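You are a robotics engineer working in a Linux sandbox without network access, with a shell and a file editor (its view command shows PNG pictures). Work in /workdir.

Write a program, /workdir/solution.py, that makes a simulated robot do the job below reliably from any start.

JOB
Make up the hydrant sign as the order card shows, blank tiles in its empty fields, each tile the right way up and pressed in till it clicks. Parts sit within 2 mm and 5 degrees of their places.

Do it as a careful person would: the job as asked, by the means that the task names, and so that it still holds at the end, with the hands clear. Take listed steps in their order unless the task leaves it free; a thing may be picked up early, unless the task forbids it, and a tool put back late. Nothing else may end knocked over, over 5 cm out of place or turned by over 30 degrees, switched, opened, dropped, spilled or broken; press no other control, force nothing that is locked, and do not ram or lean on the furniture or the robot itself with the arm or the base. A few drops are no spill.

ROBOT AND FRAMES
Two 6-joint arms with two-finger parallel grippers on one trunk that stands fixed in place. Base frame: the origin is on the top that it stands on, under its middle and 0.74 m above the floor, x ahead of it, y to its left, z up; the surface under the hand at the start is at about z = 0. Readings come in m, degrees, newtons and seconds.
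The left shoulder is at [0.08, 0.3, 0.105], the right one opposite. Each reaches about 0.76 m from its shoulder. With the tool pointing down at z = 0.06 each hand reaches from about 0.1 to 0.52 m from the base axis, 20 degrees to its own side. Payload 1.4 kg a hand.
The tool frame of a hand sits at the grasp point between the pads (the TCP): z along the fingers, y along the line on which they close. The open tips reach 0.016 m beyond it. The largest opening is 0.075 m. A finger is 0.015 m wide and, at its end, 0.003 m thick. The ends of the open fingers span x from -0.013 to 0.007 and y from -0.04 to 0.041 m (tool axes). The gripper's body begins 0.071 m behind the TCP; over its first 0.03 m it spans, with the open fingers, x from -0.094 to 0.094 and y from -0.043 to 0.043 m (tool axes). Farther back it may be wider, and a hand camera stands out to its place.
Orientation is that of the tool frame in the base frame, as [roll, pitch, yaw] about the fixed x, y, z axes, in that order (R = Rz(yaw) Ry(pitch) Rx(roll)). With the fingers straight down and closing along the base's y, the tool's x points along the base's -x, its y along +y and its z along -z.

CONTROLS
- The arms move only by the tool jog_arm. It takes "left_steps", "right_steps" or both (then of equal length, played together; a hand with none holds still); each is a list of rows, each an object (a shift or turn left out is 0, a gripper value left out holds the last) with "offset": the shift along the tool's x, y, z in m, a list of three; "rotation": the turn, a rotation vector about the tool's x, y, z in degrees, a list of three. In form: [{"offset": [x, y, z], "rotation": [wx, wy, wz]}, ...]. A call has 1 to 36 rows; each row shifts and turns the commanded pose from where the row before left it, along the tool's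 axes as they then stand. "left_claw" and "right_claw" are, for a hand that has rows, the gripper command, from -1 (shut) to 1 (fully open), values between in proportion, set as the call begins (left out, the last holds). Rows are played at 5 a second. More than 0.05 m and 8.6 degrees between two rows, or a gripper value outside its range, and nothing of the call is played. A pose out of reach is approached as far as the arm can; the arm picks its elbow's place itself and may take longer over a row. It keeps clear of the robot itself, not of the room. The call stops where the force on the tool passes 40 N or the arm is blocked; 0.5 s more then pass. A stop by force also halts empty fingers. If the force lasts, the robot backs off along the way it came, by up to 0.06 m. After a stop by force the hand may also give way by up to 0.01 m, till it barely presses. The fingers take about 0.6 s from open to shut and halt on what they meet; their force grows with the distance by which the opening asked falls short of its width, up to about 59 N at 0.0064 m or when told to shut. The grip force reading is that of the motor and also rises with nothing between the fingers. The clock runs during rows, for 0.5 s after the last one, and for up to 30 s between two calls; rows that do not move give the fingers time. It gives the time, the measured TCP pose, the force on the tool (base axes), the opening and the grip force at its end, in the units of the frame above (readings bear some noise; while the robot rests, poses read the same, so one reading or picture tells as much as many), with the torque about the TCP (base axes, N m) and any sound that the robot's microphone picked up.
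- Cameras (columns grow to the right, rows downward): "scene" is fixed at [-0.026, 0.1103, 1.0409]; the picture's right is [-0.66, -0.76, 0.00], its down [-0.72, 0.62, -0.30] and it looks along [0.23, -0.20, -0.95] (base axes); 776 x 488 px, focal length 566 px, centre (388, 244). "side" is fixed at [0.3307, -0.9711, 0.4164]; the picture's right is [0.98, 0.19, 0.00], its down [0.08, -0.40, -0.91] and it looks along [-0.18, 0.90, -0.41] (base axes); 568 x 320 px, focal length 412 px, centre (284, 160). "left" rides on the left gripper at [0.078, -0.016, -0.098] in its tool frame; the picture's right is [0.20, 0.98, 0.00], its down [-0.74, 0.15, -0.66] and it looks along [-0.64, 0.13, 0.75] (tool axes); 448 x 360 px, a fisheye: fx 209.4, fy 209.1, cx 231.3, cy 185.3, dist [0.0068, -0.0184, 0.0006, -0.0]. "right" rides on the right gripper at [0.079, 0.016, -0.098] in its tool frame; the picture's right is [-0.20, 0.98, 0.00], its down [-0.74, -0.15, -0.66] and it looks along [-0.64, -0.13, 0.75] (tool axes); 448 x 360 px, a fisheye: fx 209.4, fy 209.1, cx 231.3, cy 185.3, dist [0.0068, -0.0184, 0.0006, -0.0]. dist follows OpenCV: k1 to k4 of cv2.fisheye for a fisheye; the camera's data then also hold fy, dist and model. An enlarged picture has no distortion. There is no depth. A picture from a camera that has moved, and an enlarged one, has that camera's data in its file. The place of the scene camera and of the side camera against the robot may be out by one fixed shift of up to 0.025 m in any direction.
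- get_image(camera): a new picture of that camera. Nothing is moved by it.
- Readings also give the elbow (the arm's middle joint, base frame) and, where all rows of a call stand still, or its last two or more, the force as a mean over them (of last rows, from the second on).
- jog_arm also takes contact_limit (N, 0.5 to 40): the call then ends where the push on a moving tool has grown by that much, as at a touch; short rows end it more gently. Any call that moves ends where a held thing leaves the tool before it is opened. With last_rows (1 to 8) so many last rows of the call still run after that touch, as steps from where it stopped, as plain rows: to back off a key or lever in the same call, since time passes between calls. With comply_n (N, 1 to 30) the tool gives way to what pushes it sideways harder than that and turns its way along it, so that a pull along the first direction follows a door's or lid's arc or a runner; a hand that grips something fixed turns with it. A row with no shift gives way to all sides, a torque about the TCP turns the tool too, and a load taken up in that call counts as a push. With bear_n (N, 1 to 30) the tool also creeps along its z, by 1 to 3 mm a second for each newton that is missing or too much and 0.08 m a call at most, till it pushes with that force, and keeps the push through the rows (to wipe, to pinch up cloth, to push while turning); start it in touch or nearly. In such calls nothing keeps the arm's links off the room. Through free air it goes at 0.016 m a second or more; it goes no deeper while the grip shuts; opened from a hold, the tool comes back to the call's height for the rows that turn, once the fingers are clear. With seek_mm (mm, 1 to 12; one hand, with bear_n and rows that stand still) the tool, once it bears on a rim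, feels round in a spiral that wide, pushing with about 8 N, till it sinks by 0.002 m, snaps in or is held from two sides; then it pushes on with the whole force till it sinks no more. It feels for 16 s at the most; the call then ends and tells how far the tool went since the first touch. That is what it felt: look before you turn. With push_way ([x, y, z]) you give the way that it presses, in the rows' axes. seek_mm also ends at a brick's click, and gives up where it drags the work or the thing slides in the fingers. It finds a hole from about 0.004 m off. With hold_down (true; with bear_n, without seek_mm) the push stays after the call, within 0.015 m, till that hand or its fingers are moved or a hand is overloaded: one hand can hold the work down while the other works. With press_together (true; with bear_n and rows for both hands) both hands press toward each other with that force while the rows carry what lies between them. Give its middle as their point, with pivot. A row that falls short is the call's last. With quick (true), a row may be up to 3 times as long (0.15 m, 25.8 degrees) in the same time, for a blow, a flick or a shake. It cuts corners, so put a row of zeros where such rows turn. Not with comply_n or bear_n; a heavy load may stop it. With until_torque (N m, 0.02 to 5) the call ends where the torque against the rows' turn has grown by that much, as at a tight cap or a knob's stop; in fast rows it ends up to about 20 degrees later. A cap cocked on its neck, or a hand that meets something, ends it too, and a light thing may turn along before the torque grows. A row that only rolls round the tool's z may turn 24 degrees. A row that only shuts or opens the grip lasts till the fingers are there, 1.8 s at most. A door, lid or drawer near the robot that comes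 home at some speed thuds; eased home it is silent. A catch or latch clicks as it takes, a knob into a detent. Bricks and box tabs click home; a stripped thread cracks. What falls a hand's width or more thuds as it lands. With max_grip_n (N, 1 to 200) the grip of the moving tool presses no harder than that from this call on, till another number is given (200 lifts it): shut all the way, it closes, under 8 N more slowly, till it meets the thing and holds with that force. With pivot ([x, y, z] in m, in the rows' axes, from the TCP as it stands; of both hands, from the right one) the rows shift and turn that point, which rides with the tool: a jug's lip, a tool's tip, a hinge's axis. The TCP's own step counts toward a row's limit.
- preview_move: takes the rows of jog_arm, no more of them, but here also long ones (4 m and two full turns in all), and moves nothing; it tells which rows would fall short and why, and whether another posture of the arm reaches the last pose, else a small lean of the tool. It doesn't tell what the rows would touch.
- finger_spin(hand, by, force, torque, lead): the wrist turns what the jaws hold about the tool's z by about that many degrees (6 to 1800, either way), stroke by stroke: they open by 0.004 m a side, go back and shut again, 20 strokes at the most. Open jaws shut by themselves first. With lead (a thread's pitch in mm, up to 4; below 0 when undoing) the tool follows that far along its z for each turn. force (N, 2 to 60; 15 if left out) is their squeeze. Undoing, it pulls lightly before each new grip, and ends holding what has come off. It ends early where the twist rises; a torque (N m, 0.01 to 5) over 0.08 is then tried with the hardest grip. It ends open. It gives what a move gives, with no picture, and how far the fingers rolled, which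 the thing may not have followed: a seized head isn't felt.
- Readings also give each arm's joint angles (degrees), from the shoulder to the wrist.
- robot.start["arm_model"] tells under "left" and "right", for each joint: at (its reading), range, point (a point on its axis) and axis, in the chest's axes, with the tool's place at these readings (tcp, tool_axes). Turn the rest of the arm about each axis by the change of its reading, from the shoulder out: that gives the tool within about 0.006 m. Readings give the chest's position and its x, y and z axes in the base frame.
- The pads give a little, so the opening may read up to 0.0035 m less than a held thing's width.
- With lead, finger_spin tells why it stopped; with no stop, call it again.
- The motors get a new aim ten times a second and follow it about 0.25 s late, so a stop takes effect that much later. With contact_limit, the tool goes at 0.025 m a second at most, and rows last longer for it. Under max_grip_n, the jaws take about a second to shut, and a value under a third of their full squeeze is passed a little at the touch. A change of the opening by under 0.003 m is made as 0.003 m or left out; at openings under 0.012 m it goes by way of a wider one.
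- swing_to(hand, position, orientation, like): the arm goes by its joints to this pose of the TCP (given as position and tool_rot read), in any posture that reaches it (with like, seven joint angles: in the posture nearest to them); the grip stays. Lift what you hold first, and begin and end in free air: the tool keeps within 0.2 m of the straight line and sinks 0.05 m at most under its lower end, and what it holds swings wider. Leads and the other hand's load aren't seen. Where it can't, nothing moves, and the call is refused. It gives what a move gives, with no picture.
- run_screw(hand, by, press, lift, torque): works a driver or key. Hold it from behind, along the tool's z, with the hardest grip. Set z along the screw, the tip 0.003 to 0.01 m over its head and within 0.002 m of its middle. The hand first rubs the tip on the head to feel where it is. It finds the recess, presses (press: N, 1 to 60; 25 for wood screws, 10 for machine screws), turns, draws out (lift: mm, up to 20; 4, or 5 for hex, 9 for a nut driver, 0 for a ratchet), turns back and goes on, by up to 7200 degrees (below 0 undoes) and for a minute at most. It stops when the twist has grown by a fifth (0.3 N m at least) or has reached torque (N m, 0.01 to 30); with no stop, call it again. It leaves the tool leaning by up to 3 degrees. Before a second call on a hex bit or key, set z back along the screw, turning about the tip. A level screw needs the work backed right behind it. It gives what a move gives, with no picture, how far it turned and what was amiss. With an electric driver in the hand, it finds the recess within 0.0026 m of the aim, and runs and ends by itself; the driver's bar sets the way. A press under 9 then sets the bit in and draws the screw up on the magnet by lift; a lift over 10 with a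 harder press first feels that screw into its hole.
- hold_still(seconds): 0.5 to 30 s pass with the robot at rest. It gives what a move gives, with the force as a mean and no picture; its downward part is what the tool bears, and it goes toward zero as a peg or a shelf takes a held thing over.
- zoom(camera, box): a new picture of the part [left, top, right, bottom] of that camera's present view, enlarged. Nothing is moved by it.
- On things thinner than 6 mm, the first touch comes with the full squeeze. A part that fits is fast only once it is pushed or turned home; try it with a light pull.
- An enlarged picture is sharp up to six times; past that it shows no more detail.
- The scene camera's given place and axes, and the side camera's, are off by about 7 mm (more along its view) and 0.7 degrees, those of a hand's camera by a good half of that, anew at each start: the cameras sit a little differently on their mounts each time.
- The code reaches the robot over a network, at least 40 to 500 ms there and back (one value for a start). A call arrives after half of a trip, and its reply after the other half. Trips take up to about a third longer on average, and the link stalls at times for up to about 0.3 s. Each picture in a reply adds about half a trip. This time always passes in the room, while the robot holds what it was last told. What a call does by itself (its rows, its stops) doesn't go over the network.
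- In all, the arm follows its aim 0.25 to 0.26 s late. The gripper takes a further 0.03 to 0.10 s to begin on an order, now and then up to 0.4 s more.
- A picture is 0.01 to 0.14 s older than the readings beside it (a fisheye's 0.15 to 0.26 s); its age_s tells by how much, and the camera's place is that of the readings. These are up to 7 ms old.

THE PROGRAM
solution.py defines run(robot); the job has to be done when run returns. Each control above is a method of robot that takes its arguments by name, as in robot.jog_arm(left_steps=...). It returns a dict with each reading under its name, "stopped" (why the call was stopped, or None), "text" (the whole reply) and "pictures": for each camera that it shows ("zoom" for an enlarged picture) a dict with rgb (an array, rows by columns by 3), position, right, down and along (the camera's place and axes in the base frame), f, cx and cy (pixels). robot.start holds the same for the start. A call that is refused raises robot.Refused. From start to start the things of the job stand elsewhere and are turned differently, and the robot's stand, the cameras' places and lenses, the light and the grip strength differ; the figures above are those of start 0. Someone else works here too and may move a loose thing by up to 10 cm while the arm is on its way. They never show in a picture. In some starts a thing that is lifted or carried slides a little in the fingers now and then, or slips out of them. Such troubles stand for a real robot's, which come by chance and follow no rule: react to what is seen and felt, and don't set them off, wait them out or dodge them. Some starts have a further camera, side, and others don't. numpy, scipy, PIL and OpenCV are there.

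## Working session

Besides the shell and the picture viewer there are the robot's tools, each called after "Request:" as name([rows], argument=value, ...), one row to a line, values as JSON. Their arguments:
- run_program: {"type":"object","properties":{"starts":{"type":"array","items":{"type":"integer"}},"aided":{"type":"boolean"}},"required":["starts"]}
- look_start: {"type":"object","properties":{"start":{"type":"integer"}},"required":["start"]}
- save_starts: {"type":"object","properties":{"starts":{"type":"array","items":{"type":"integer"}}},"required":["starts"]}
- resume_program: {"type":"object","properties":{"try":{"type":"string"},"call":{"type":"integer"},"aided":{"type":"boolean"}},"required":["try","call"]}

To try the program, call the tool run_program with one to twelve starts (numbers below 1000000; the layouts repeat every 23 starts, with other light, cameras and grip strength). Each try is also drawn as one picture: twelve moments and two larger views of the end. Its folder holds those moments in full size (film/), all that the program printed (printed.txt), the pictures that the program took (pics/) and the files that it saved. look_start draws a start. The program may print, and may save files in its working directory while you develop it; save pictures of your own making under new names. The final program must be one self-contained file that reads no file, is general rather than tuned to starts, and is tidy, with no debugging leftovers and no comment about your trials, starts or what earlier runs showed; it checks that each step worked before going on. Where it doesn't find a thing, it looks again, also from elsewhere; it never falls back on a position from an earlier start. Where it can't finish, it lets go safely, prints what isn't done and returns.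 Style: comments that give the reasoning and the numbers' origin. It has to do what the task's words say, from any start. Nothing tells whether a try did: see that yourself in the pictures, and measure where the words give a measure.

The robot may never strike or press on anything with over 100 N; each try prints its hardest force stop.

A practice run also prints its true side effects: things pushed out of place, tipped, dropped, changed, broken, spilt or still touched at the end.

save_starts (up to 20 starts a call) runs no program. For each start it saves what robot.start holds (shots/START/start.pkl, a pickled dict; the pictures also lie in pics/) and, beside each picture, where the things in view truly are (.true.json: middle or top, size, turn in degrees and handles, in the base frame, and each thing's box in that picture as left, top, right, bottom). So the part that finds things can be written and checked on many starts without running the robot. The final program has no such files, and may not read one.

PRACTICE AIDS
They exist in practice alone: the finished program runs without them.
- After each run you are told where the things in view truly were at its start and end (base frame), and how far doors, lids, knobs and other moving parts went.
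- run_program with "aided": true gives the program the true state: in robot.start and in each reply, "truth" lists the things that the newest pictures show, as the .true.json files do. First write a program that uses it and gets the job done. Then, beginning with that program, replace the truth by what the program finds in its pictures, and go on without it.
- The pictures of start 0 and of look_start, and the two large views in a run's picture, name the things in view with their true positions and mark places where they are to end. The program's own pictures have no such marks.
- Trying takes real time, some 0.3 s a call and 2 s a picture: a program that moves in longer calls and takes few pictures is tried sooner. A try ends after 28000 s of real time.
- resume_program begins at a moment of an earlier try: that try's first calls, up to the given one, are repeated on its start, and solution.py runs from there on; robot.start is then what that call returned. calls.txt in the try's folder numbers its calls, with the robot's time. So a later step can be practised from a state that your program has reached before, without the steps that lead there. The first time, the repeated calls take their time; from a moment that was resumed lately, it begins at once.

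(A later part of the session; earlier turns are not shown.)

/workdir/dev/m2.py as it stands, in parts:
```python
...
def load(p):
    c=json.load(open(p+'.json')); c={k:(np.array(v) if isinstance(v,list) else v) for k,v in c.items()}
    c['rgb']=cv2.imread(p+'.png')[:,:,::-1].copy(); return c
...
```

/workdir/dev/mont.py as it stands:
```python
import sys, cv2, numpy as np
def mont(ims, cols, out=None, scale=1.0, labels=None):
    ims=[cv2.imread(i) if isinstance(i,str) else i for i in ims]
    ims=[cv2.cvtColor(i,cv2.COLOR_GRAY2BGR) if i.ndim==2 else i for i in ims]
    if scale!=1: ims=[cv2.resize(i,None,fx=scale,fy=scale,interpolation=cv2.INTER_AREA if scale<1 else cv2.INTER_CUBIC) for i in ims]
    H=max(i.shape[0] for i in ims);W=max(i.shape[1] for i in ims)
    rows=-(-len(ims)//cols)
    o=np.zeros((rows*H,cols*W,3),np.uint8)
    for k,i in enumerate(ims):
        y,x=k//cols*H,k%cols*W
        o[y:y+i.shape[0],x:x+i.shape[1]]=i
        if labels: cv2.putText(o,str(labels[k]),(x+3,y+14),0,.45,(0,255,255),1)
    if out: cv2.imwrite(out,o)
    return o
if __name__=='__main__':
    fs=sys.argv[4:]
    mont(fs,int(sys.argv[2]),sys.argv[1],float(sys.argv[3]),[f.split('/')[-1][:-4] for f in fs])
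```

```bash
cd /workdir && cat src/20_vision.py
```

```text
# ---------------------------------------------------------------------------
# Pictures. A "view" is a thing's pose in the camera's frame.
# ---------------------------------------------------------------------------
class Picture:
    def __init__(self, data):
        self.rgb = np.asarray(data["rgb"])
        self.height, self.width = self.rgb.shape[:2]
        axes = np.array([data["right"], data["down"], data["along"]], float).T
        self.camera = pose(Rotation.from_matrix(axes).as_matrix(), 1000 * np.asarray(data["position"]))
        self.focal = np.array([data["f"], data.get("fy", data["f"])])
        self.centre = np.array([data["cx"], data["cy"]]) - 0.5  # array indices count pixel middles
        self.fisheye = data["dist"] if data.get("model") == "fisheye" else None
        self.grey = self.rgb[..., 1].astype(np.float32)  # in green, the red border is dark

    def pixels(self, view, points):
        seen = carry(view, points)
        if self.fisheye is None:
            return seen[..., :2] / np.maximum(seen[..., 2:], 1.0) * self.focal + self.centre
        aside = np.maximum(np.hypot(seen[..., 0], seen[..., 1]), 1e-9)
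        angle = np.arctan2(aside, seen[..., 2])
        bent = angle * np.polyval(np.r_[self.fisheye[::-1], 1], angle ** 2)
        return seen[..., :2] * (bent / aside)[..., None] * self.focal + self.centre

    def holds(self, pixels, margin=0):
        return ((pixels >= margin) & (pixels <= np.array([self.width, self.height]) - 1 - margin)).all(-1)

    def box_round(self, view, points):
        """The zoom box that takes in these points."""
        pixels = self.pixels(view, points)
        corners = np.clip(np.r_[pixels.min(0), pixels.max(0)], 0, [self.width, self.height] * 2)
        return corners.astype(int).tolist()

    def on_plane(self, view, pixels):
        """Where the rays of an undistorted picture meet the plane z = 0 of a view."""
        rays = np.c_[(np.reshape(pixels, (-1, 2)) - self.centre) / self.focal, np.ones(len(pixels))] @ view[:3, :3]
        eye = inverse(view)[:3, 3]
        return eye - rays * eye[2] / np.minimum(rays[:, 2:], -1e-3)

    def flatten(self, view, size, scale, image=None):
        """The plane z = 0 of a view as seen from straight above, and the part that is in the picture."""
        x, y = ((np.arange(round(side * scale)) + 0.5) / scale - side / 2 for side in size)
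        x, y = np.meshgrid(x, -y)
        pixels = self.pixels(view, np.dstack([x, y, 0 * x])).astype(np.float32)
        flat = cv2.remap(self.grey if image is None else image, pixels[..., 0], pixels[..., 1],
                         cv2.INTER_LINEAR, borderMode=cv2.BORDER_REPLICATE)
        return flat, self.holds(pixels)

    def redness(self):
        red, green, blue = np.moveaxis(self.rgb.astype(np.float32), -1, 0)
        return (red - np.maximum(green, blue)) / (red + 20)

    def cover(self, bodies, grow=3):
        """A mask of what convex bodies, each (view, corners), hide."""
        mask = np.zeros(self.grey.shape, np.uint8)
        for view, corners in bodies:
            if carry(view, corners)[:, 2].min() > 5:
                cv2.fillConvexPoly(mask, cv2.convexHull(self.pixels(view, corners).round().astype(np.int32)), 1)
        return cv2.dilate(mask, np.ones((2 * grow + 1,) * 2, np.uint8))


def edge(start, end, bright, signed=1, count=None):
    """Samples of a straight edge, one every 2 mm unless counted, and 1.5 mm short of the corners.

    Each is a place, the edge's direction, the way to its brighter side, and whether that side is known.
    """
    length = norm(end - start)
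    along = (end - start) / length
    places = start + np.outer(np.linspace(1.5, length - 1.5, count or max(2, int(length / 2))), along)
    return np.c_[places, np.tile(np.r_[along, bright, signed], (len(places), 1))]


def outline(x, y, size, bright=1):
    """The edges of a flat rectangle that is brighter outside (1) or inside (-1)."""
    corners = box_corners(size)[:4] + (x, y, 0)
    outward = np.array([(0, 1, 0), (1, 0, 0), (0, -1, 0), (-1, 0, 0)])
    return np.vstack([edge(corners[i], corners[(i + 1) % 4], bright * outward[i]) for i in range(4)])


def measure_edges(picture, view, edges, reach, hidden):
    """Look for each edge sample up to `reach` pixels to its sides: pixel, normal, steepness, in view."""
    places = edges[:, :3]
    pixels = picture.pixels(view, places)
    along = picture.pixels(view, places + 0.1 * edges[:, 3:6]) - pixels
    along /= np.linalg.norm(along, axis=1, keepdims=True) + 1e-12
    normal = along[:, ::-1] * (-1, 1)
    normal *= np.sign(((picture.pixels(view, places + 0.1 * edges[:, 6:9]) - pixels) * normal).sum(1))[:, None]
    offsets = np.arange(-reach - 2, reach + 2.1, 0.5)
    line = pixels[:, None] + offsets[:, None] * normal[:, None]
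    profile = np.mean([cv2.remap(picture.grey, (line + k * along[:, None]).astype(np.float32), None,
                                 cv2.INTER_LINEAR, borderMode=cv2.BORDER_REPLICATE) for k in range(-2, 3)], axis=0)
    slope = 2 * gaussian_filter1d(profile, 1.6, axis=1, order=1, mode="nearest")
    slope = np.where(edges[:, 9:] > 0, slope, np.abs(slope))
    peaks = (slope[:, 4:-4] >= slope[:, 3:-5]) & (slope[:, 4:-4] >= slope[:, 5:-3])
    nearness = 1 - 0.5 * (offsets[4:-4] / reach) ** 2
    best = (slope[:, 4:-4] * peaks * nearness).argmax(1)
    rows = np.arange(len(best))
    before, peak, after = (slope[rows, best + k] for k in (3, 4, 5))
    between = np.clip(0.25 * (before - after) / np.minimum(before - 2 * peak + after, -1e-6), -0.5, 0.5)
    visible = picture.holds(pixels, 3)
    if hidden is not None:
        column, row = pixels[visible].round().astype(int).T
        visible[visible] = hidden[row, column] == 0
    found = pixels + normal * (offsets[best + 4] + between)[:, None]
    return found, normal, peak * peaks[rows, best] * visible, visible


def fit_edges(picture, view, edges_from, reaches, doubt, hidden=None, faintest=4.0):
    """Move a view till the thing's edges lie on those of the picture.

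    `edges_from` gives the edges that show from an eye's place, `doubt` how far the first guess may be
    out along and about the thing's axes. Returns the view and the share of the edges that agree.
    """
    guess, stiffness = view, 1 / np.square(doubt)
    for reach in reaches:
        edges = edges_from(inverse(view)[:3, 3])
        found, normal, steepness, visible = measure_edges(picture, view, edges, reach, hidden)
        use = steepness > faintest
        if use.sum() < 12:
            return view, 0.0

        def misses(trial):
            return ((picture.pixels(trial, edges[use, :3]) - found[use]) * normal[use]).sum(1)

        for spread in np.array([3, 2, 1, 1]) * max(0.4, reach / 5):  # far misses count less and less
            miss = misses(view)
            slopes = np.array([misses(view @ twist(0.01 * unit)) - miss for unit in np.eye(6)]).T / 0.01
            weight = 1 / (1 + (miss / spread) ** 2)
            pull = slopes.T @ (weight * miss) + stiffness * untwist(inverse(guess) @ view)
            view = view @ twist(-np.linalg.solve(slopes.T * weight @ slopes + np.diag(stiffness), pull))
    return view, (np.abs(misses(view)) < 0.4 * reaches[-1]).sum() / visible.sum()


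# ---------------------------------------------------------------------------
# The sign
# ---------------------------------------------------------------------------
BAR, STEM = (0, 25.0, (201.8, 5.8)), (0, -3.9, (5.8, 52.0))
_T_EDGES = np.vstack([outline(*BAR), outline(*STEM)])
PRINT_EDGES = np.vstack([outline(0, 0, WHITE, -1),
                         _T_EDGES[(np.abs(_T_EDGES[:, 0]) > 5) | (np.abs(_T_EDGES[:, 1] - 22) > 2)]])
RIMS = [outline(x, y, np.add(size, PLAY)) for x, y, size in FIELDS]


def sign_edges(filled=()):
    """The print's edges, and those rims of the empty recesses whose walls face away from the eye."""
    rims = np.vstack([PRINT_EDGES[:0]] + [rim for field, rim in enumerate(RIMS) if field not in filled])
    return lambda eye: np.vstack([PRINT_EDGES, rims[((eye - rims[:, :3]) * rims[:, 6:9]).sum(1) > 0]])


def draw_sign(scale, margin=0):
    """The empty sign on the table: its brightness and its redness."""
    half = np.array(SIGN) / 2 + margin
    drawing = np.full((round(2 * half[1] * scale), round(2 * half[0] * scale), 2), (0.45, 0), np.float32)
    patches = [((0, 0, SIGN), (0.25, 1)), ((0, 0, WHITE), (1, 0)), (BAR, (0.2, 0)), (STEM, (0.2, 0))]
    for (x, y, size), shade in patches + [(field, (0.55, 0)) for field in FIELDS]:
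        (left, top), (right, bottom) = (np.round((half + (x, -y) + k * np.array(size)) * scale).astype(int)
                                        for k in (-0.5, 0.5))
        drawing[top:bottom, left:right] = shade
    return drawing


def framed_fields(picture):
    """The white fields inside whole red frames, as views that put the T's bar above the middle."""
    red = cv2.morphologyEx((picture.redness() > 0.25).astype(np.uint8), cv2.MORPH_CLOSE, np.ones((3, 3)))
    contours, family = cv2.findContours(red, cv2.RETR_CCOMP, cv2.CHAIN_APPROX_NONE)
    lens = np.c_[np.r_[np.diag(picture.focal), [[0, 0]]], np.r_[picture.centre, 1]]
    views = []
    for index, contour in enumerate(contours):
        if family[0, index, 3] < 0 or cv2.contourArea(contour) < 1500:
            continue
        hull = cv2.convexHull(contour, clockwise=False)
        quad = cv2.approxPolyDP(hull, 0.03 * cv2.arcLength(hull, True), True)[:, 0].astype(float)
        if len(quad) != 4:
            continue
        fits = []
        for first in range(4):
            _, turn, place = cv2.solvePnP(box_corners(WHITE)[:4], np.roll(quad, first, 0), lens, None,
                                          flags=cv2.SOLVEPNP_SQPNP)
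            fits.append(fit_edges(picture, pose(cv2.Rodrigues(turn)[0], place.ravel()), lambda eye: PRINT_EDGES,
                                  (5, 3, 2), np.full(6, 100.0)))
        view, agreement = max(fits, key=lambda fit: fit[1])
        if agreement > 0.8:
            views.append(view)
    return views


def search_sign(picture, guesses):
    """The view of the empty sign, from guesses that may each be 60 mm out along the table."""
    scale, reach = 0.5, 60
    drawing = cv2.GaussianBlur(draw_sign(scale, reach), (0, 0), 0.7)
    image = np.dstack([picture.grey / np.percentile(picture.grey, 90), np.clip(2 * picture.redness(), 0, 1)])
    matches = []
    for view in guesses:
        flat, inside = picture.flatten(view, SIGN, scale, image.astype(np.float32))
        scores = cv2.matchTemplate(drawing, flat, cv2.TM_CCOEFF_NORMED, mask=inside.astype(np.uint8))
        _, score, _, (column, row) = cv2.minMaxLoc(np.nan_to_num(scores, posinf=0, neginf=0))
        matches.append((score, view @ shift(reach - column / scale, row / scale - reach)))
    matches.sort(key=lambda match: -match[0])
    return max((fit_edges(picture, view, sign_edges(), (10, 6, 6, 3, 2), np.full(6, 100.0))
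                for _, view in matches[:4]), key=lambda fit: fit[1])


# ---------------------------------------------------------------------------
# The tiles
# ---------------------------------------------------------------------------
ALONG_TABLE = np.array([10, 10, 0.02, 0.02, 0.02, 10])
ON_TABLE = np.array([10, 10, 3, 0.1, 0.1, 10])
INK_SCALE = 2  # pixels a mm in the pictures of what is printed on a field or a tile


def tile_edges(size, on_table=True, blur=0.0):
    """A tile's outline from an eye's place, and the creases between its top and the sides that show.

    Only against the dark table is it known which side of the outline is the brighter one. A side that
    shows narrower than `blur` mm makes one edge, not two. Long and short edges get as many samples:
    light and shade shift an edge as a whole, so its length makes it no surer.
    """
    corners = box_corners(size)
    outward, up = np.array([(0, 1, 0), (1, 0, 0), (0, -1, 0), (-1, 0, 0)]), np.array([0, 0, 1])

    def edges_from(eye):
        def rounded(start, end, faces, outer=True, count=24):
            """An edge where it shows: a little inside the line in which its two faces would meet."""
            out = np.cross(end - start, eye - start) if outer else faces
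            out = out * np.sign(out @ faces) / norm(out)
            inset = ROUNDING * (out @ faces - 1) * out
            return edge(start - inset, end - inset, -out, on_table and outer, count)

        facing = [((eye - corners[i]) @ outward[i]) / norm(eye) for i in range(4)]
        edges = []
        for i, j in ((0, 1), (1, 2), (2, 3), (3, 0)):
            if facing[i] < 0:
                edges.append(rounded(corners[i], corners[j], outward[i] + up))
            elif facing[i] * THICK < blur:
                edges.append(rounded(*(corners[[i, j]] - up * THICK / 2), outward[i]))
            elif facing[i] > 0.15:  # in between, neither the one edge nor the two are exact
                edges.append(rounded(corners[i], corners[j], outward[i] + up, outer=False))
                edges.append(rounded(corners[i + 4], corners[j + 4], outward[i] - up))
            if facing[i] * facing[j] < 0 and max(facing[i], facing[j]) > 0.3:
                edges.append(rounded(corners[j], corners[j + 4], outward[i] + outward[j], count=8))
        return np.vstack(edges)
    return edges_from


def fit_tile(picture, guess, size, doubt, hidden, on_table=True):
    """Fit a lying tile: first along the table, then in height and tilt as well.

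    An edge can latch on to its neighbour, so a poor fit is tried again from nearer and farther.
    """
    pixel, blur = norm(guess[:3, 3]) / picture.focal[0], 3.5
    edges, fits = tile_edges(size, on_table, blur * pixel), []
    farther = guess[:3, 3] @ guess[:3, :3] / norm(guess[:3, 3]) * 2 * doubt[2]
    for aside in (0 * farther, farther, -farther):
        view = guess @ shift(*aside)
        for reaches, freedom in (((3.0,), ALONG_TABLE), ((3.0, 2.0, 1.5), doubt)):
            view, agreement = fit_edges(picture, view, edges, np.maximum(np.divide(reaches, pixel), blur), freedom, hidden)
        fits.append((view, agreement))
        if agreement > 0.9:
            break
    return max(fits, key=lambda fit: fit[1])


def read_ink(picture, view, size):
    """How dark a face is, from 0 (paper) to 1 (black), short of its rim."""
    face, _ = picture.flatten(view, np.subtract(size, 3), INK_SCALE)
    return np.clip((0.8 - face / max(np.percentile(face, 80), 1)) / 0.45, 0, 1)


def ink_distance(wanted, seen):
    """From 0 (the same print) to 1 (nothing shared), whatever small shift lies between the two."""
    wanted, seen = (cv2.GaussianBlur(ink, (0, 0), 0.6 * INK_SCALE) for ink in (wanted, seen))
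    room = 3 * INK_SCALE
    shared = cv2.matchTemplate(np.pad(wanted, room), seen, cv2.TM_CCORR).max()
    total = (wanted ** 2).sum() + (seen ** 2).sum()
    return float((total - 2 * shared) / (total + 2 * INK_SCALE ** 2))  # 2 mm2 of ink are only a speck


def ink_rise(picture, view, size):
    """How far the middle between a print's top and foot lies above the middle of its tile."""
    face, _ = picture.flatten(view, np.subtract(size, 4), 20)
    rows = np.flatnonzero((face < 0.55 * np.percentile(face, 80)).sum(1) > 20)
    return (len(face) - 1 - rows[0] - rows[-1]) / 40 if len(rows) else 0.0


class Tile:
    def __init__(self, place, size, ink, agreement):
        self.place, self.size, self.ink, self.agreement = place, size, ink, agreement
        self.visited = False  # whether a hand has come to look at it
        self.doubts = 0  # how often that was in vain
        self.rise = 0.0  # known only from close by

    def distance(self, other):
        return norm(self.place[:2, 3] - other.place[:2, 3])

    def turn(self):
        """Take the other end for its top."""
        self.place, self.ink, self.rise = self.place @ HALF_TURN, self.ink[::-1, ::-1].copy(), -self.rise


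def find_tiles(picture, world, middle, extent, hidden, close=False):
    """The tiles that lie flat within a rectangle of the table; `world` is the view of the sign.

    Only from close by does a tile's size tell its height, and may a finger hide some of it.
    """
    scale = 0.5
    ground = level(*middle[:2], TABLE + THICK)
    flat, inside = picture.flatten(world @ ground, extent, 1)
    inside &= picture.flatten(world @ ground, extent, 1, hidden)[0] == 0
    if inside.sum() < 3000:
        return []
    # Tiles are about 1.7 times as bright as the table; opening wipes out all that is as small as they.
    table = cv2.morphologyEx(cv2.medianBlur(flat.astype(np.uint8), 15), cv2.MORPH_CLOSE, np.ones((9, 9)))
    table = np.maximum(cv2.morphologyEx(table, cv2.MORPH_OPEN, np.ones((55, 55))), 0.8 * np.median(flat[inside]))
    bright = binary_fill_holes((flat > 1.33 * table) & inside).astype(np.float32)
    bright = cv2.resize(bright, None, fx=scale, fy=scale, interpolation=cv2.INTER_AREA)
    eye = inverse(world @ ground)[:3, 3]
    foot = eye[:2] * THICK / eye[2]  # the foot shows beside the top, on the eye's side
    shapes, scores = [], []
    for size in (WIDE, NARROW, NUMBER):
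        for yaw in range(0, 180, 6):
            top = carry(level(0, 0, 0, yaw), box_corners(size)[:4])[:, :2]
            face, whole = (cv2.fillConvexPoly(np.zeros((160, 160), np.uint8), cv2.convexHull(
                (corners * (2, -2) + 79.5).round().astype(np.int32)), 1) for corners in (top, np.r_[top, top + foot]))
            ring = cv2.dilate(whole, cv2.getStructuringElement(cv2.MORPH_ELLIPSE, (17, 17))) - whole
            kernel = cv2.resize(face / face.sum() - ring / ring.sum(), (40, 40), interpolation=cv2.INTER_AREA)
            shapes.append((size, yaw))
            scores.append(cv2.filter2D(bright, -1, 16 * kernel, borderType=cv2.BORDER_CONSTANT))
    shape, score = np.argmax(scores, axis=0), np.max(scores, axis=0)
    tiles = []
    while score.max() > 0.5:
        row, column = np.unravel_index(score.argmax(), score.shape)
        size, yaw = shapes[shape[row, column]]
        cv2.circle(score, (int(column), int(row)), round(15 * scale), 0, -1)
        guess = ground @ level(column / scale - extent[0] / 2, extent[1] / 2 - row / scale, 0, yaw)
        corners = carry(guess, box_corners(np.add(size, 8)))
        pixels = picture.pixels(world, corners).astype(int)
        if (not picture.holds(pixels).all() or rectangle_distance(corners - ground[:3, 3], extent).max() > 0
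                or not close and hidden[pixels[:, 1], pixels[:, 0]].any()):
            continue  # cut by a border, a wide tile looks like a narrow one
        view, agreement = fit_tile(picture, world @ guess, size, ON_TABLE if close else ALONG_TABLE, hidden)
        place = inverse(world) @ view
        if agreement > 0.7 and all(rectangle_distance((inverse(tile.place) @ place)[:3, 3], tile.size) > 3 for tile in tiles):
            tiles.append(Tile(place, size, read_ink(picture, view, size), agreement))
    return tiles


def resting(x, y, yaw, size, heights):
    """The pose of a tile that lies on uneven ground: its middle is as low as that allows."""
    under = np.array(list(product(*(np.linspace(1.5 - side / 2, side / 2 - 1.5, int(side)) for side in size), [0])))
    ground = heights(carry(level(x, y, 0, yaw), under))
    *slopes, height = linprog((0, 0, 1), -(under + (0, 0, 1)), -ground, bounds=[(-0.8, 0.8)] * 2 + [(None, None)]).x
    tilt = turn_by(np.degrees(np.arctan((slopes[1], -slopes[0], 0))))
    return level(x, y, height + THICK / tilt[2, 2], yaw) @ pose(tilt)


def find_stray(before, picture, world, size, heights):
    """A tile that has come to lie on the holder since an earlier picture, and how much of its outline is new."""
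    scale, extent, ground = 1.5, np.add(HOLDER, 80), shift(z=THICK)
    old, new = (cv2.GaussianBlur(np.log(shot.flatten(world @ ground, extent, scale)[0] + 20), (0, 0), 1.0)
                for shot in (before, picture))
    slopes = [np.dstack(np.gradient(image))[..., ::-1] * (scale, -scale) for image in (new, new - old)]
    corners, scores = box_corners(size)[:4], []
    for yaw in range(0, 180, 4):
        turn, score = level(0, 0, 0, yaw), 0
        ends = (carry(turn, corners)[:, :2] * (scale, -scale) + 50).round().astype(int).tolist()
        for axis in (0, 1):
            kernel = np.zeros((101, 101), np.float32)
            for side in (1 - axis, 3 - axis):
                cv2.line(kernel, ends[side], ends[(side + 1) % 4], 1)
            # White on white, an outline steps by some 3 % a mm; more than that is no further proof.
            fresh = np.clip(np.minimum(*(np.abs(slope @ turn[:2, axis]) for slope in slopes)) / 0.03 - 0.2, 0, 1)
            score = score + cv2.filter2D(fresh.astype(np.float32), -1, kernel / kernel.sum() / 2, borderType=cv2.BORDER_CONSTANT)
        scores.append(score)
    margin = round(25 * scale)  # farther out, a tile lies on the table
    scores = np.array(scores)[:, margin:-margin, margin:-margin]
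    step, row, column = np.unravel_index(scores.argmax(), scores.shape)
    place = ground @ level((column + margin + 0.5) / scale - extent[0] / 2, extent[1] / 2 - (row + margin + 0.5) / scale, 0, 4 * step)
    eye = inverse(world)[:3, 3]
    for last in (False, False, True):
        # Its height follows from what lies under it, and its place from where that height meets the ray.
        height = resting(*place[:2, 3], yaw_of(place), size, heights)[2, 3]
        x, y, _ = eye + (place[:3, 3] - eye) * (height - eye[2]) / (place[2, 3] - eye[2])
        place = resting(x, y, yaw_of(place), size, heights)
        if not last:
            place = inverse(world) @ fit_tile(picture, world @ place, size, ALONG_TABLE, None, False)[0]
    return Tile(place, size, read_ink(picture, world @ place, size), float(scores.max()))
```

```bash
cd /workdir && cat dev/hooks.py dev/build.py dev/xall.py dev/dry.py dev/rep.py dev/x6.py; ls runs | tail -20; grep -n -A8 "SHORT" runs/024_start16/out.txt | cut -c1-400 | head -40
```

```text
import pickle, json, time as _time, traceback, builtins
np.set_printoptions(suppress=True,precision=2,linewidth=220)
_out=None; _rob=None
def dbg(*a):
    a=[round(float(x),2) if isinstance(x,(float,np.floating)) else x for x in a]
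    if _out: builtins.print(f'[{_rob.n} {_rob.t:.0f}s]',*a,file=_out,flush=True)
    else: builtins.print(*a)
def keep(name,obj):
    if _out: pickle.dump(obj,open(f'{name}.pkl','wb'))
def overlay(name,picture,*things):
    im=picture.rgb[...,::-1].copy(); im=cv2.resize(im,None,fx=1,fy=1)
    for (view,edges),col in zip(things,[(0,255,0),(255,0,255),(0,255,255),(255,255,0)]*9):
        e=edges(inverse(view)[:3,3]) if callable(edges) else edges
        for u in picture.pixels(view,e[:,:3]): cv2.circle(im,tuple(np.round(u*8).astype(int).clip(-9999,9999).tolist()),4,col,-1,shift=3)
    if _out:
        cv2.imwrite(f'o{_rob.n:04d}_{name}.jpg',im)
        d=dict(picture.__dict__); d['rgb']=cv2.imencode('.jpg',d['rgb'],[1,97])[1]; d.pop('grey')
        pickle.dump((d,[t[0] for t in things]),open(f'r{_rob.n:04d}_{name}.pkl','wb'))
    return im
def rawpic(f):
    d,views=pickle.load(open(f,'rb')); d['rgb']=cv2.imdecode(d['rgb'],1); d['grey']=d['rgb'][...,1].astype(np.float32); return _obj(Picture,d),views
def loadpic(p):
    c=json.load(open(p+'.json')); c['rgb']=cv2.imread(p+'.png')[:,:,::-1].copy(); return Picture(c)
class Spy:
    def __init__(s,robot): s.robot=robot; s.start=robot.start; s.Refused=robot.Refused; s.n=0; s.t=0; s.t0=_time.time(); s.log=[]
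    def __getattr__(s,name):
        def call(**kw):
            if _time.time()-s.t0>2100: raise RuntimeError('watchdog')
            r=getattr(s.robot,name)(**kw); s.n+=1; s.t=r.get('time_s',s.t)
            s.log.append((s.n,name,{k:v for k,v in kw.items() if not k.endswith('steps')},{k:v for k,v in r.items() if k not in('pictures','text')}))
            extra={k:v for k,v in r.items() if not k.startswith(('left','right','chest')) and k not in('text','time_s','pictures','truth','taken') and v}
            if extra: dbg('   *',name,extra)
            return r
        return call
def harness(robot,main):
    global _out,_rob
    _out=open('out.txt','w'); _rob=Spy(robot); t=_time.time()
    try: main(_rob)
    except Exception: traceback.print_exc(file=_out); traceback.print_exc(limit=-2)
    dbg('real',_time.time()-t,'cpu',_time.process_time()); pickle.dump(_rob.log,open('log.pkl','wb'))
def checkpoint(job,name,**more):
    if not _out: return
    def strip(a): 
        d=dict(a.__dict__); d.pop('robot'); d['reply']={k:v for k,v in a.reply.items() if k!='pictures'}
        d['lens']=a.lens.__dict__; d['tips']=None if a.tips is None else (a.tips[0].__dict__,a.tips[1]); return d
    d={k:v for k,v in job.__dict__.items() if k not in('robot','arms','working','scene','loose','carried','failed','before','last')}; d['failed']=[]; d['last']=None if job.last is None else job.last.__dict__; d['before']=None if job.before is None else job.before.__dict__; d['carried']=None if job.carried is None else (job.carried[0].__dict__,job.carried[1],job.carried[2].__dict__)
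    pickle.dump(dict(job=d,arms=[strip(a) for a in job.arms],working=None if job.working is None else job.arms.index(job.working),
        scene=job.scene.__dict__,loose=[t.__dict__ for t in job.loose],more=more,n=_rob.n),open(f'c{_rob.n:04d}_{name}.pkl','wb'))
    dbg('checkpoint',name)
def _obj(c,d):
    o=c.__new__(c); o.__dict__.update(d); return o
def restore(path,robot=None):
    d=pickle.load(open(path,'rb')); job=_obj(Job,d['job']); job.robot=robot; job.arms=[]
    for a in d['arms']:
        a=_obj(Arm,a); a.robot=robot; a.lens=_obj(Picture,a.lens)
        if a.tips is not None: a.tips=(_obj(Picture,a.tips[0]),a.tips[1])
        job.arms.append(a)
    job.working=None if d['working'] is None else job.arms[d['working']]
    job.scene=_obj(Picture,d['scene']); job.loose=[_obj(Tile,t) for t in d['loose']]
    if job.__dict__.get('before'): job.before=_obj(Picture,job.before)
    job.last=_obj(Tile,job.last) if job.__dict__.get('last') else None
    for t in job.loose: t.__dict__.setdefault('doubts',0); t.__dict__.setdefault('visited',False)
    if job.__dict__.get('carried'): job.carried=(_obj(Tile,job.carried[0]),job.carried[1],_obj(Grip,job.carried[2]))
    if robot is not None: robot.n=d['n']
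    return job,d['more']
import sys,glob,re
# usage: build.py [final | tail.py]
src=''.join(open(f).read() for f in sorted(glob.glob('/workdir/src/*.py')))
mode=sys.argv[1] if len(sys.argv)>1 else 'lib'
open('/workdir/dev/sol.py','w').write(src+open('/workdir/dev/hooks.py').read())
if mode=='final':
    open('/workdir/solution.py','w').write(''.join(l for l in src.splitlines(True) if '#DBG' not in l))
elif mode!='lib':
    open('/workdir/solution.py','w').write(src+open('/workdir/dev/hooks.py').read()+open(mode).read())
main=run
def run(robot): harness(robot,main)
from sol import *
import sys,time
def dry(job):
    n=0;t0=time.time();sw=0;log=[]
    while len(job.filled)<17:
        m=job.plan()
        if m is None: log.append('NONE'+str(job.open_fields())); break
        arm,tile,grip,goal=m; yaw=grip.yaw
        sw+=job.working is not arm; job.working=arm
        if isinstance(goal,tuple): job.filled.add(goal[0]); job.loose.remove(tile); log.append(f'{arm.name[0]}{goal[0]}')
        else: log.append(f'{arm.name[0]}[{tile.place[0,3]:.0f},{tile.place[1,3]:.0f}>{goal[0,3]:.0f},{goal[1,3]:.0f} g{yaw}]'); tile.place=goal
        n+=1
        if n>40: break
    print(' '.join(log),'switches',sw,'cpu',round(time.time()-t0,1))
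for f in sys.argv[1:]:
    job,_=restore(f)
    job.__dict__.update(reached={},failed=[],carried=None)
    for t in job.loose: t.rise=0; t.place[2,3]=TABLE+THICK
    dry(job)
    if len(job.filled)<17:
        for t in job.loose:
            print(t.size,untwist(t.place),job.fields_for(t),[(a.name,round(norm((t.place[:3,3]-a.foot())[:2])),sum(job.can_grip(a,t,t.place,g,-1) for g in grips_for(t.size))) for a in job.arms])
        print([(a.name,f,y) for a in job.arms for f in job.open_fields() for y in (0,180) if job.can_set(a,f,y)])
import sys,re
def nums(l): return [[float(v) for v in x.split()] for x in re.findall(r'\[([-\d. e+]+)\]',l)]
f1=lambda v:' '.join('%.1f'%x for x in v)
for d in sys.argv[1:]:
    print('==',d); line=''; near=0; ref=0
    for l in open(d+'/out.txt'):
        n=l[1:].split()[0] if l.startswith('[') else ''
        if 'PLAN' in l:
            if line: print(line)
            m=re.search(r'PLAN (\w)\w+ \((\d+).*?\] (\d+) ',l); g=l.strip().rsplit('] ',1)[-1]; near=0
            v=nums(l); line=f"{n} R{ref} {m[1]}{m[2]} g{m[3]}"+(f" {g}" if g.startswith('(') else f" ({v[0][0]:.0f},{v[0][1]:.0f})->({v[-1][0]:.0f},{v[-1][1]:.0f}) [{f1(v[1])}]")
        elif ' near ' in l: near+=1; off=nums(l)[-1]
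        elif ' held ' in l and near and nums(l): line+=f" n{near} z{nums(l)[0][2]:.1f}"; near=0; hov=0
        elif ' hover ' in l: hov+=1
        elif ' dip ' in l: line+=' d'+l.split()[-1][:4]
        elif ' flat ' in l: line+=f" |h{hov} {f1(nums(l)[0][:5])}"; hov=0
        elif ' touch ' in l: line+=f" t{nums(l)[0][2]:.1f}"
        elif 'refused' in l: line=''; ref+=1
        elif 'STRAY' in l: line+=' S'+l.split()[3]+' ('+f1(nums(l)[0])+')'
        elif 'FETCH' in l: line+=' FETCH'
        elif 'left the tool' in l: line+=' DROP'
        elif 'TROUBLE' in l: line+=f" !{n}"+l.split('TROUBLE')[1].rstrip()
        elif re.search(r'FILLED|Error|loose|real ',l): print(line) if line else 0; line=''; print(l.strip()[:60])
    if line: print(line)
def main(robot):
    job,m=restore('/workdir/runs/015_start3/c0131_set.pkl',robot)
    arm=job.arms[1]; field=8; x,y,size=FIELDS[field]
    def aim(tips,f=0):
        T=pointing_down(x,y,tips,0); q=arm.reach(T); return q+arm.leaning(q,np.array([0,0,-f]),carry(T,(0,0,TIPS)))
    def look(name):
        picture,angles,world=arm.look(arm.NEAR_BOX)
        hidden=picture.cover(arm.fingers()+[(world@seat(8),box_corners((31,44)))],4)
        w,ag=fit_edges(picture,world,sign_edges(job.filled),(14,8,4,2,2),np.array([10,10,10,1,1,1]),hidden)
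        v,ag2=fit_edges(picture,w@seat(8),tile_edges(size,False),(6,3,2),np.array([.2,.2,3,.2,.2,.2]),picture.cover(arm.fingers(),6))
        overlay(name,picture,(v,tile_edges(size,False)))
        dbg(name,ag,'tips',carry(shift(-x,-y)@inverse(arm.mount@w),(0,0,TIPS)),'tile',ag2,untwist(shift(-x,-y)@inverse(w)@v),'F',arm.force(),arm.reply['text'][arm.reply['text'].find('chest axes')+60:].replace('\n',' | '))
    arm.wait(3,0); look('closed')
    arm.play([aim(t) for t in (20,15,12,10,8,7)]); look('near')
    for f in (4,8,12,16,20,24,28,32,36):
        arm.play([aim(5,f)]*3); look('press%d'%f)
    arm.play([aim(t,f) for t,f in ((5,15),(5,0),(15,0),(25,0),(25,0))],60); look('up')
def run(robot): harness(robot,main)
021_start0
021_start13
021_start19
021_start6
022_start25
022_start26
022_start27
022_start28
022_start30
022_start31
022_start32
022_start33
023_start0
023_start13
023_start19
023_start6
024_start0
024_start14
024_start16
024_start6
186:[277 436s] SHORT time_s: 436.5
187-left_position: [0.1455, 0.325, 0.0167]
188-left_tool_rot: [-178.7, -27.5, -96.9]
189-left_wrist_force: [3.5, 8.4, 19.8]
190-left_torque: [0.19, 0.3, -0.18]
191-left_width: 0.0268
192-left_grip_force: 0.1
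193-left_joint angles: [-55.7, -3.7, 0.0, 146.0, 62.0, 76.6, 24.8]
194-left_elbow: [0.0619, 0.3019, 0.3678]
```

```bash
cd /workdir && sed -n 176,225p runs/024_start16/out.txt | cut -c1-260; python3 - <<'E'
import pickle
log=pickle.load(open('runs/024_start16/log.pkl','rb'))
for n,name,kw,r in log:
    if 268<=n<=281: print(n,name,{k:v for k,v in r.items() if k in('stopped','left_position','left_tool_rot','left_wrist_force','left_joint angles','heard')})
E
ls runs/024_start16 | head -50 | tr '\n' ' '; grep -n "^277\|^ *277" runs/024_start16/calls.txt
```

```text
[262 410s] PLAN left (12.0, 38.0) [-288.66 -167.41   -7.3    -0.     -0.     98.1 ] 270 [  0.   0. -75.] [-371.62  -66.87   -7.3     0.      0.     45.  ]
[263 410s] refused
[263 410s] PLAN left (12.0, 38.0) [-288.66 -167.41   -7.3    -0.     -0.     98.1 ] 270 [ -9.81 -12.79 -74.55] [-371.62  -66.87   -7.3     0.      0.     45.  ]
[264 410s] refused
[264 410s] PLAN left (12.0, 38.0) [-288.66 -167.41   -7.3    -0.     -0.     98.1 ] 270 [ -22.86  -17.54 -103.12] [-371.62  -66.87   -7.3     0.      0.    180.  ]
[270 423s] seen 0.84 [-8.62  1.55 -0.72  0.    0.01  0.12] (12.0, 38.0) rise -12.3
[271 427s] creep [-48.89  -7.36 135.49  71.83  74.31  32.2 ] move [ -6.62   0.8   10.81 -10.14   2.64  -6.12] used [-0.3   0.59  0.24 -0.23  0.18 -0.55] lag [-0.18  0.56  0.27 -0.67  0.32 -0.28] miss [ 1.54  0.56 -0.51 -0.    0.44  0.07]
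[272 427s] near 0.0 0.71 place [-286.44 -185.49  -38.62   -0.02    0.03   96.71] off [ 7.52  0.41 31.65 -0.34 -0.01  1.43]
[274 432s] creep [-55.31  -5.3  145.93  61.94  76.87  25.78] move [ -1.43   4.26   5.35 -10.26   1.16  -2.27] used [-0.25  0.58  0.25 -0.41  0.24 -0.44] lag [ -0.33   3.75   5.39 -10.52   1.91  -1.44] miss [ 11.44  -7.   -29.6    0.79   2.28  -1.28]
[275 432s] near -2.0 0.75 place [-284.05 -187.01  -44.28   -0.02    0.03   96.14] off [ 8.09  2.2  35.59 -2.18  0.39  2.1 ]
[277 436s] SHORT time_s: 436.5
left_position: [0.1455, 0.325, 0.0167]
left_tool_rot: [-178.7, -27.5, -96.9]
left_wrist_force: [3.5, 8.4, 19.8]
left_torque: [0.19, 0.3, -0.18]
left_width: 0.0268
left_grip_force: 0.1
left_joint angles: [-55.7, -3.7, 0.0, 146.0, 62.0, 76.6, 24.8]
left_elbow: [0.0619, 0.3019, 0.3678]
left hand out of reach, approached as far as the arm can: row 11 (row 11: the arm would meet the robot
[278 437s] TROUBLE the left arm was stopped short of its aim
[278 437s] checkpoint trouble
[290 444s] PLAN left (12.0, 38.0) [-288.66 -167.41   -7.3    -0.     -0.     98.1 ] 90 [  0.   0. 118.] [-371.62  -66.87   -7.3     0.      0.    180.  ]
[292 454s] refused
[292 454s] PLAN left (12.0, 38.0) [-288.66 -167.41   -7.3    -0.     -0.     98.1 ] 270 [  -0.   -0. -105.] [-371.62  -66.87   -7.3     0.      0.     45.  ]
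[293 454s] refused
[293 454s] PLAN left (12.0, 38.0) [-288.66 -167.41   -7.3    -0.     -0.     98.1 ] 90 [ 15.43  -9.27 117.21] [-371.62  -66.87   -7.3     0.      0.    180.  ]
[294 454s] refused
[294 454s] PLAN left (12.0, 38.0) [-288.66 -167.41   -7.3    -0.     -0.     98.1 ] 270 [ -13.73  -10.54 -104.32] [-371.62  -66.87   -7.3     0.      0.     45.  ]
[295 454s] refused
[295 454s] PLAN left (12.0, 38.0) [-288.66 -167.41   -7.3    -0.     -0.     98.1 ] 90 [-22.61  13.58 116.31] [-371.62  -66.87   -7.3     0.      0.    180.  ]
[296 454s] refused
[296 454s] PLAN left (12.0, 38.0) [-288.66 -167.41   -7.3    -0.     -0.     98.1 ] 90 [ 25.68 -15.43 115.81] [-371.62  -66.87   -7.3     0.      0.    180.  ]
[297 454s] refused
[297 454s] PLAN left (12.0, 38.0) [-288.66 -167.41   -7.3    -0.     -0.     98.1 ] 90 [ 0.  0. 62.] [-371.62  -66.87   -7.3     0.      0.    180.  ]
[298 454s] refused
[298 454s] PLAN left (12.0, 38.0) [-288.66 -167.41   -7.3    -0.     -0.     98.1 ] 270 [  -0.   -0. -118.] [-371.62  -66.87   -7.3     0.      0.    180.  ]
[299 454s] refused
[299 454s] PLAN left (12.0, 38.0) [-288.66 -167.41   -7.3    -0.     -0.     98.1 ] 90 [  8.11 -13.5   61.63] [-371.62  -66.87   -7.3     0.      0.    180.  ]
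[300 454s] refused
[300 454s] PLAN left (12.0, 38.0) [-288.66 -167.41   -7.3    -0.     -0.     98.1 ] 270 [ -15.43   -9.27 -117.21] [-371.62  -66.87   -7.3     0.      0.    180.  ]
[306 464s] seen 0.71 [-13.57   3.     0.52   0.01   0.    -1.47] (12.0, 38.0) rise 0.0
[306 464s] PLAN left (25.0, 38.0) [223.06 -74.4   -7.3    0.    -0.     9.24] 180 [-34.35   0.   176.69] [ 128.56 -145.75   -7.3     0.      0.      0.  ]
[312 474s] seen 1.0 [ 4.12 -1.22  5.67 -0.01 -0.08 -0.32] (25.0, 38.0) rise -0.1
[313 478s] creep [ 68.65  48.22  50.    58.78  83.91 -10.16] move [ 0.35  1.62  6.08 -7.3   0.08 -0.43] used [ 0.3   0.89  0.63 -0.61  0.32 -0.56] lag [ 0.15  0.98  0.27 -0.41  0.12 -0.5 ] miss [ 0.78 -0.8   0.65 -0.13  0.11  0.2 ]
[314 478s] near 0.0 1.0 place [227.9  -75.94  -2.09   0.04  -0.34   9.14] off [ 0.34  0.43 -0.43  0.16  0.4  -0.33]
[319 488s] put [-0.4   0.75  3.34  0.01 -0.08  0.44] [-0.2   0.4   6.75]
[322 493s] creep [ 72.97  23.05 100.14  34.75  82.53 -14.74] move [ 0.   -0.84 -1.68  2.52 -0.    0.  ] used [ 0.   -0.54 -0.51  0.28 -0.    0.  ] lag [ 0.1  -1.07 -0.19  0.06  0.09  0.05] miss [ 0.84  0.51  2.04  0.17  0.4  -0.09]
[322 493s] PLAN left (25.0, 38.0) [ 128.17 -145.     -7.3     0.      0.      0.44] 180 [  0.   0. 180.] (0, 0)
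[327 497s] seen 1.0 [ 0.13  0.08  4.66 -0.   -0.05 -0.47] (25.0, 38.0) rise -0.1
268 swing_to {'stopped': None, 'left_position': [0.1787, 0.3332, 0.0615], 'left_tool_rot': [-177.9, -25.1, -96.6], 'left_wrist_force': [1.5, 0.8, 0.6], 'left_joint angles': [-48.9, -7.4, 0.0, 135.5, 71.8, 74.3, 32.3]}
269 jog_arm {'stopped': None, 'left_position': [0.1787, 0.3332, 0.0615], 'left_tool_rot': [-177.9, -25.1, -96.6], 'left_wrist_force': [1.2, 0.5, 0.3], 'left_joint angles': [-48.9, -7.4, 0.0, 135.5, 71.8, 74.3, 32.3]}
270 zoom {'stopped': None}
271 jog_arm {'stopped': None, 'left_position': [0.1468, 0.3266, 0.0191], 'left_tool_rot': [-178.2, -25.3, -96.4], 'left_wrist_force': [1.3, 0.5, 2.4], 'left_joint angles': [-55.6, -6.6, 0.0, 146.3, 62.1, 76.8, 25.8]}
272 zoom {'stopped': None}
273 jog_arm {'stopped': None, 'left_position': [0.1473, 0.3269, 0.018], 'left_tool_rot': [-178.6, -25.9, -96.6], 'left_wrist_force': [0.4, 5.1, 11.7], 'left_joint angles': [-55.4, -5.3, 0.0, 145.9, 62.0, 76.9, 25.7]}
274 jog_arm {'stopped': None, 'left_position': [0.1456, 0.3264, 0.0169], 'left_tool_rot': [-178.1, -27.1, -96.4], 'left_wrist_force': [2.8, 8.5, 18.7], 'left_joint angles': [-56.7, -4.2, 0.0, 146.1, 61.9, 76.4, 24.5]}
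275 zoom {'stopped': None}
276 jog_arm {'stopped': None, 'left_position': [0.1476, 0.3256, 0.0187], 'left_tool_rot': [-179.1, -26.4, -97.6], 'left_wrist_force': [-0.8, 3.6, 1.9], 'left_joint angles': [-54.1, -4.6, 0.0, 145.5, 62.4, 77.0, 25.8]}
277 jog_arm {'stopped': None, 'left_position': [0.1455, 0.325, 0.0167], 'left_tool_rot': [-178.7, -27.5, -96.9], 'left_wrist_force': [3.5, 8.4, 19.8], 'left_joint angles': [-55.7, -3.7, 0.0, 146.0, 62.0, 76.6, 24.8]}
278 swing_to {'stopped': None, 'left_position': [0.1465, 0.3253, 0.019], 'left_tool_rot': [-178.6, -27.6, -96.7], 'left_wrist_force': [1.2, 1.7, 3.6], 'left_joint angles': [-55.8, -3.8, 0.0, 145.5, 62.5, 76.4, 24.9]}
279 jog_arm {'stopped': None, 'left_position': [0.1401, 0.5145, 0.1413], 'left_tool_rot': [-179.6, -0.4, -109.8], 'left_wrist_force': [0.8, 0.4, -0.1], 'left_joint angles': [-69.9, 0.6, 0.0, 100.4, 79.5, 89.6, 0.3]}
280 swing_to {'stopped': None, 'left_position': [0.1398, 0.5137, 0.1417], 'left_tool_rot': [-179.6, -0.6, -109.8], 'left_wrist_force': [-0.2, 0.9, -1.1], 'left_joint angles': [-69.9, 0.6, 0.0, 100.4, 79.7, 89.6, 0.3]}
281 swing_to {'stopped': None, 'left_position': [-0.0755, 0.5369, 0.1195], 'left_tool_rot': [-179.6, 0.1, -60.0], 'left_wrist_force': [1.8, -0.9, -0.5], 'left_joint angles': [-120.0, 9.7, 0.0, 95.3, 75.0, 89.6, 0.0]}
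c0092_prep.pkl c0123_set1.pkl c0153_set2.pkl c0184_set3.pkl c0214_set4.pkl c0245_set5.pkl c0278_trouble.pkl c0379_set6.pkl c0409_set7.pkl c0439_set8.pkl c0468_set9.pkl c0502_set10.pkl c0531_set11.pkl c0585_set12.pkl c0632_set13.pkl c0632_trouble.pkl c0806_trouble.pkl c0961_trouble.pkl c1115_trouble.pkl calls.txt film film.png log.pkl o0014_cardwide.jpg o0015_card.jpg o0020_cal.jpg o0024_cal.jpg o0028_cal.jpg o0032_cal.jpg o0036_cal.jpg o0040_cal.jpg o0048_cal.jpg o0052_cal.jpg o0056_cal.jpg o0060_cal.jpg o0064_cal.jpg o0068_cal.jpg o0077_cardwide.jpg o0078_card.jpg o0083_survey.jpg o0084_survey.jpg o0085_survey.jpg o0086_survey.jpg o0087_survey.jpg o0088_survey.jpg o0089_survey.jpg o0090_survey.jpg o0091_survey.jpg o0092_glance.jpg o0099_tiles.jpg 277:277 436.5 s jog_arm
```

```bash
cd /workdir && ls runs/024_start16 | grep -E "o0(27|30)" ; python3 dev/mont.py /tmp/m.png 2 1.0 runs/024_start16/o0270_tiles.jpg runs/024_start16/o0272_near.jpg runs/024_start16/o0275_near.jpg runs/024_start16/o0306_tiles.jpg
```

```text
o0270_tiles.jpg
o0272_near.jpg
o0275_near.jpg
o0306_tiles.jpg
```

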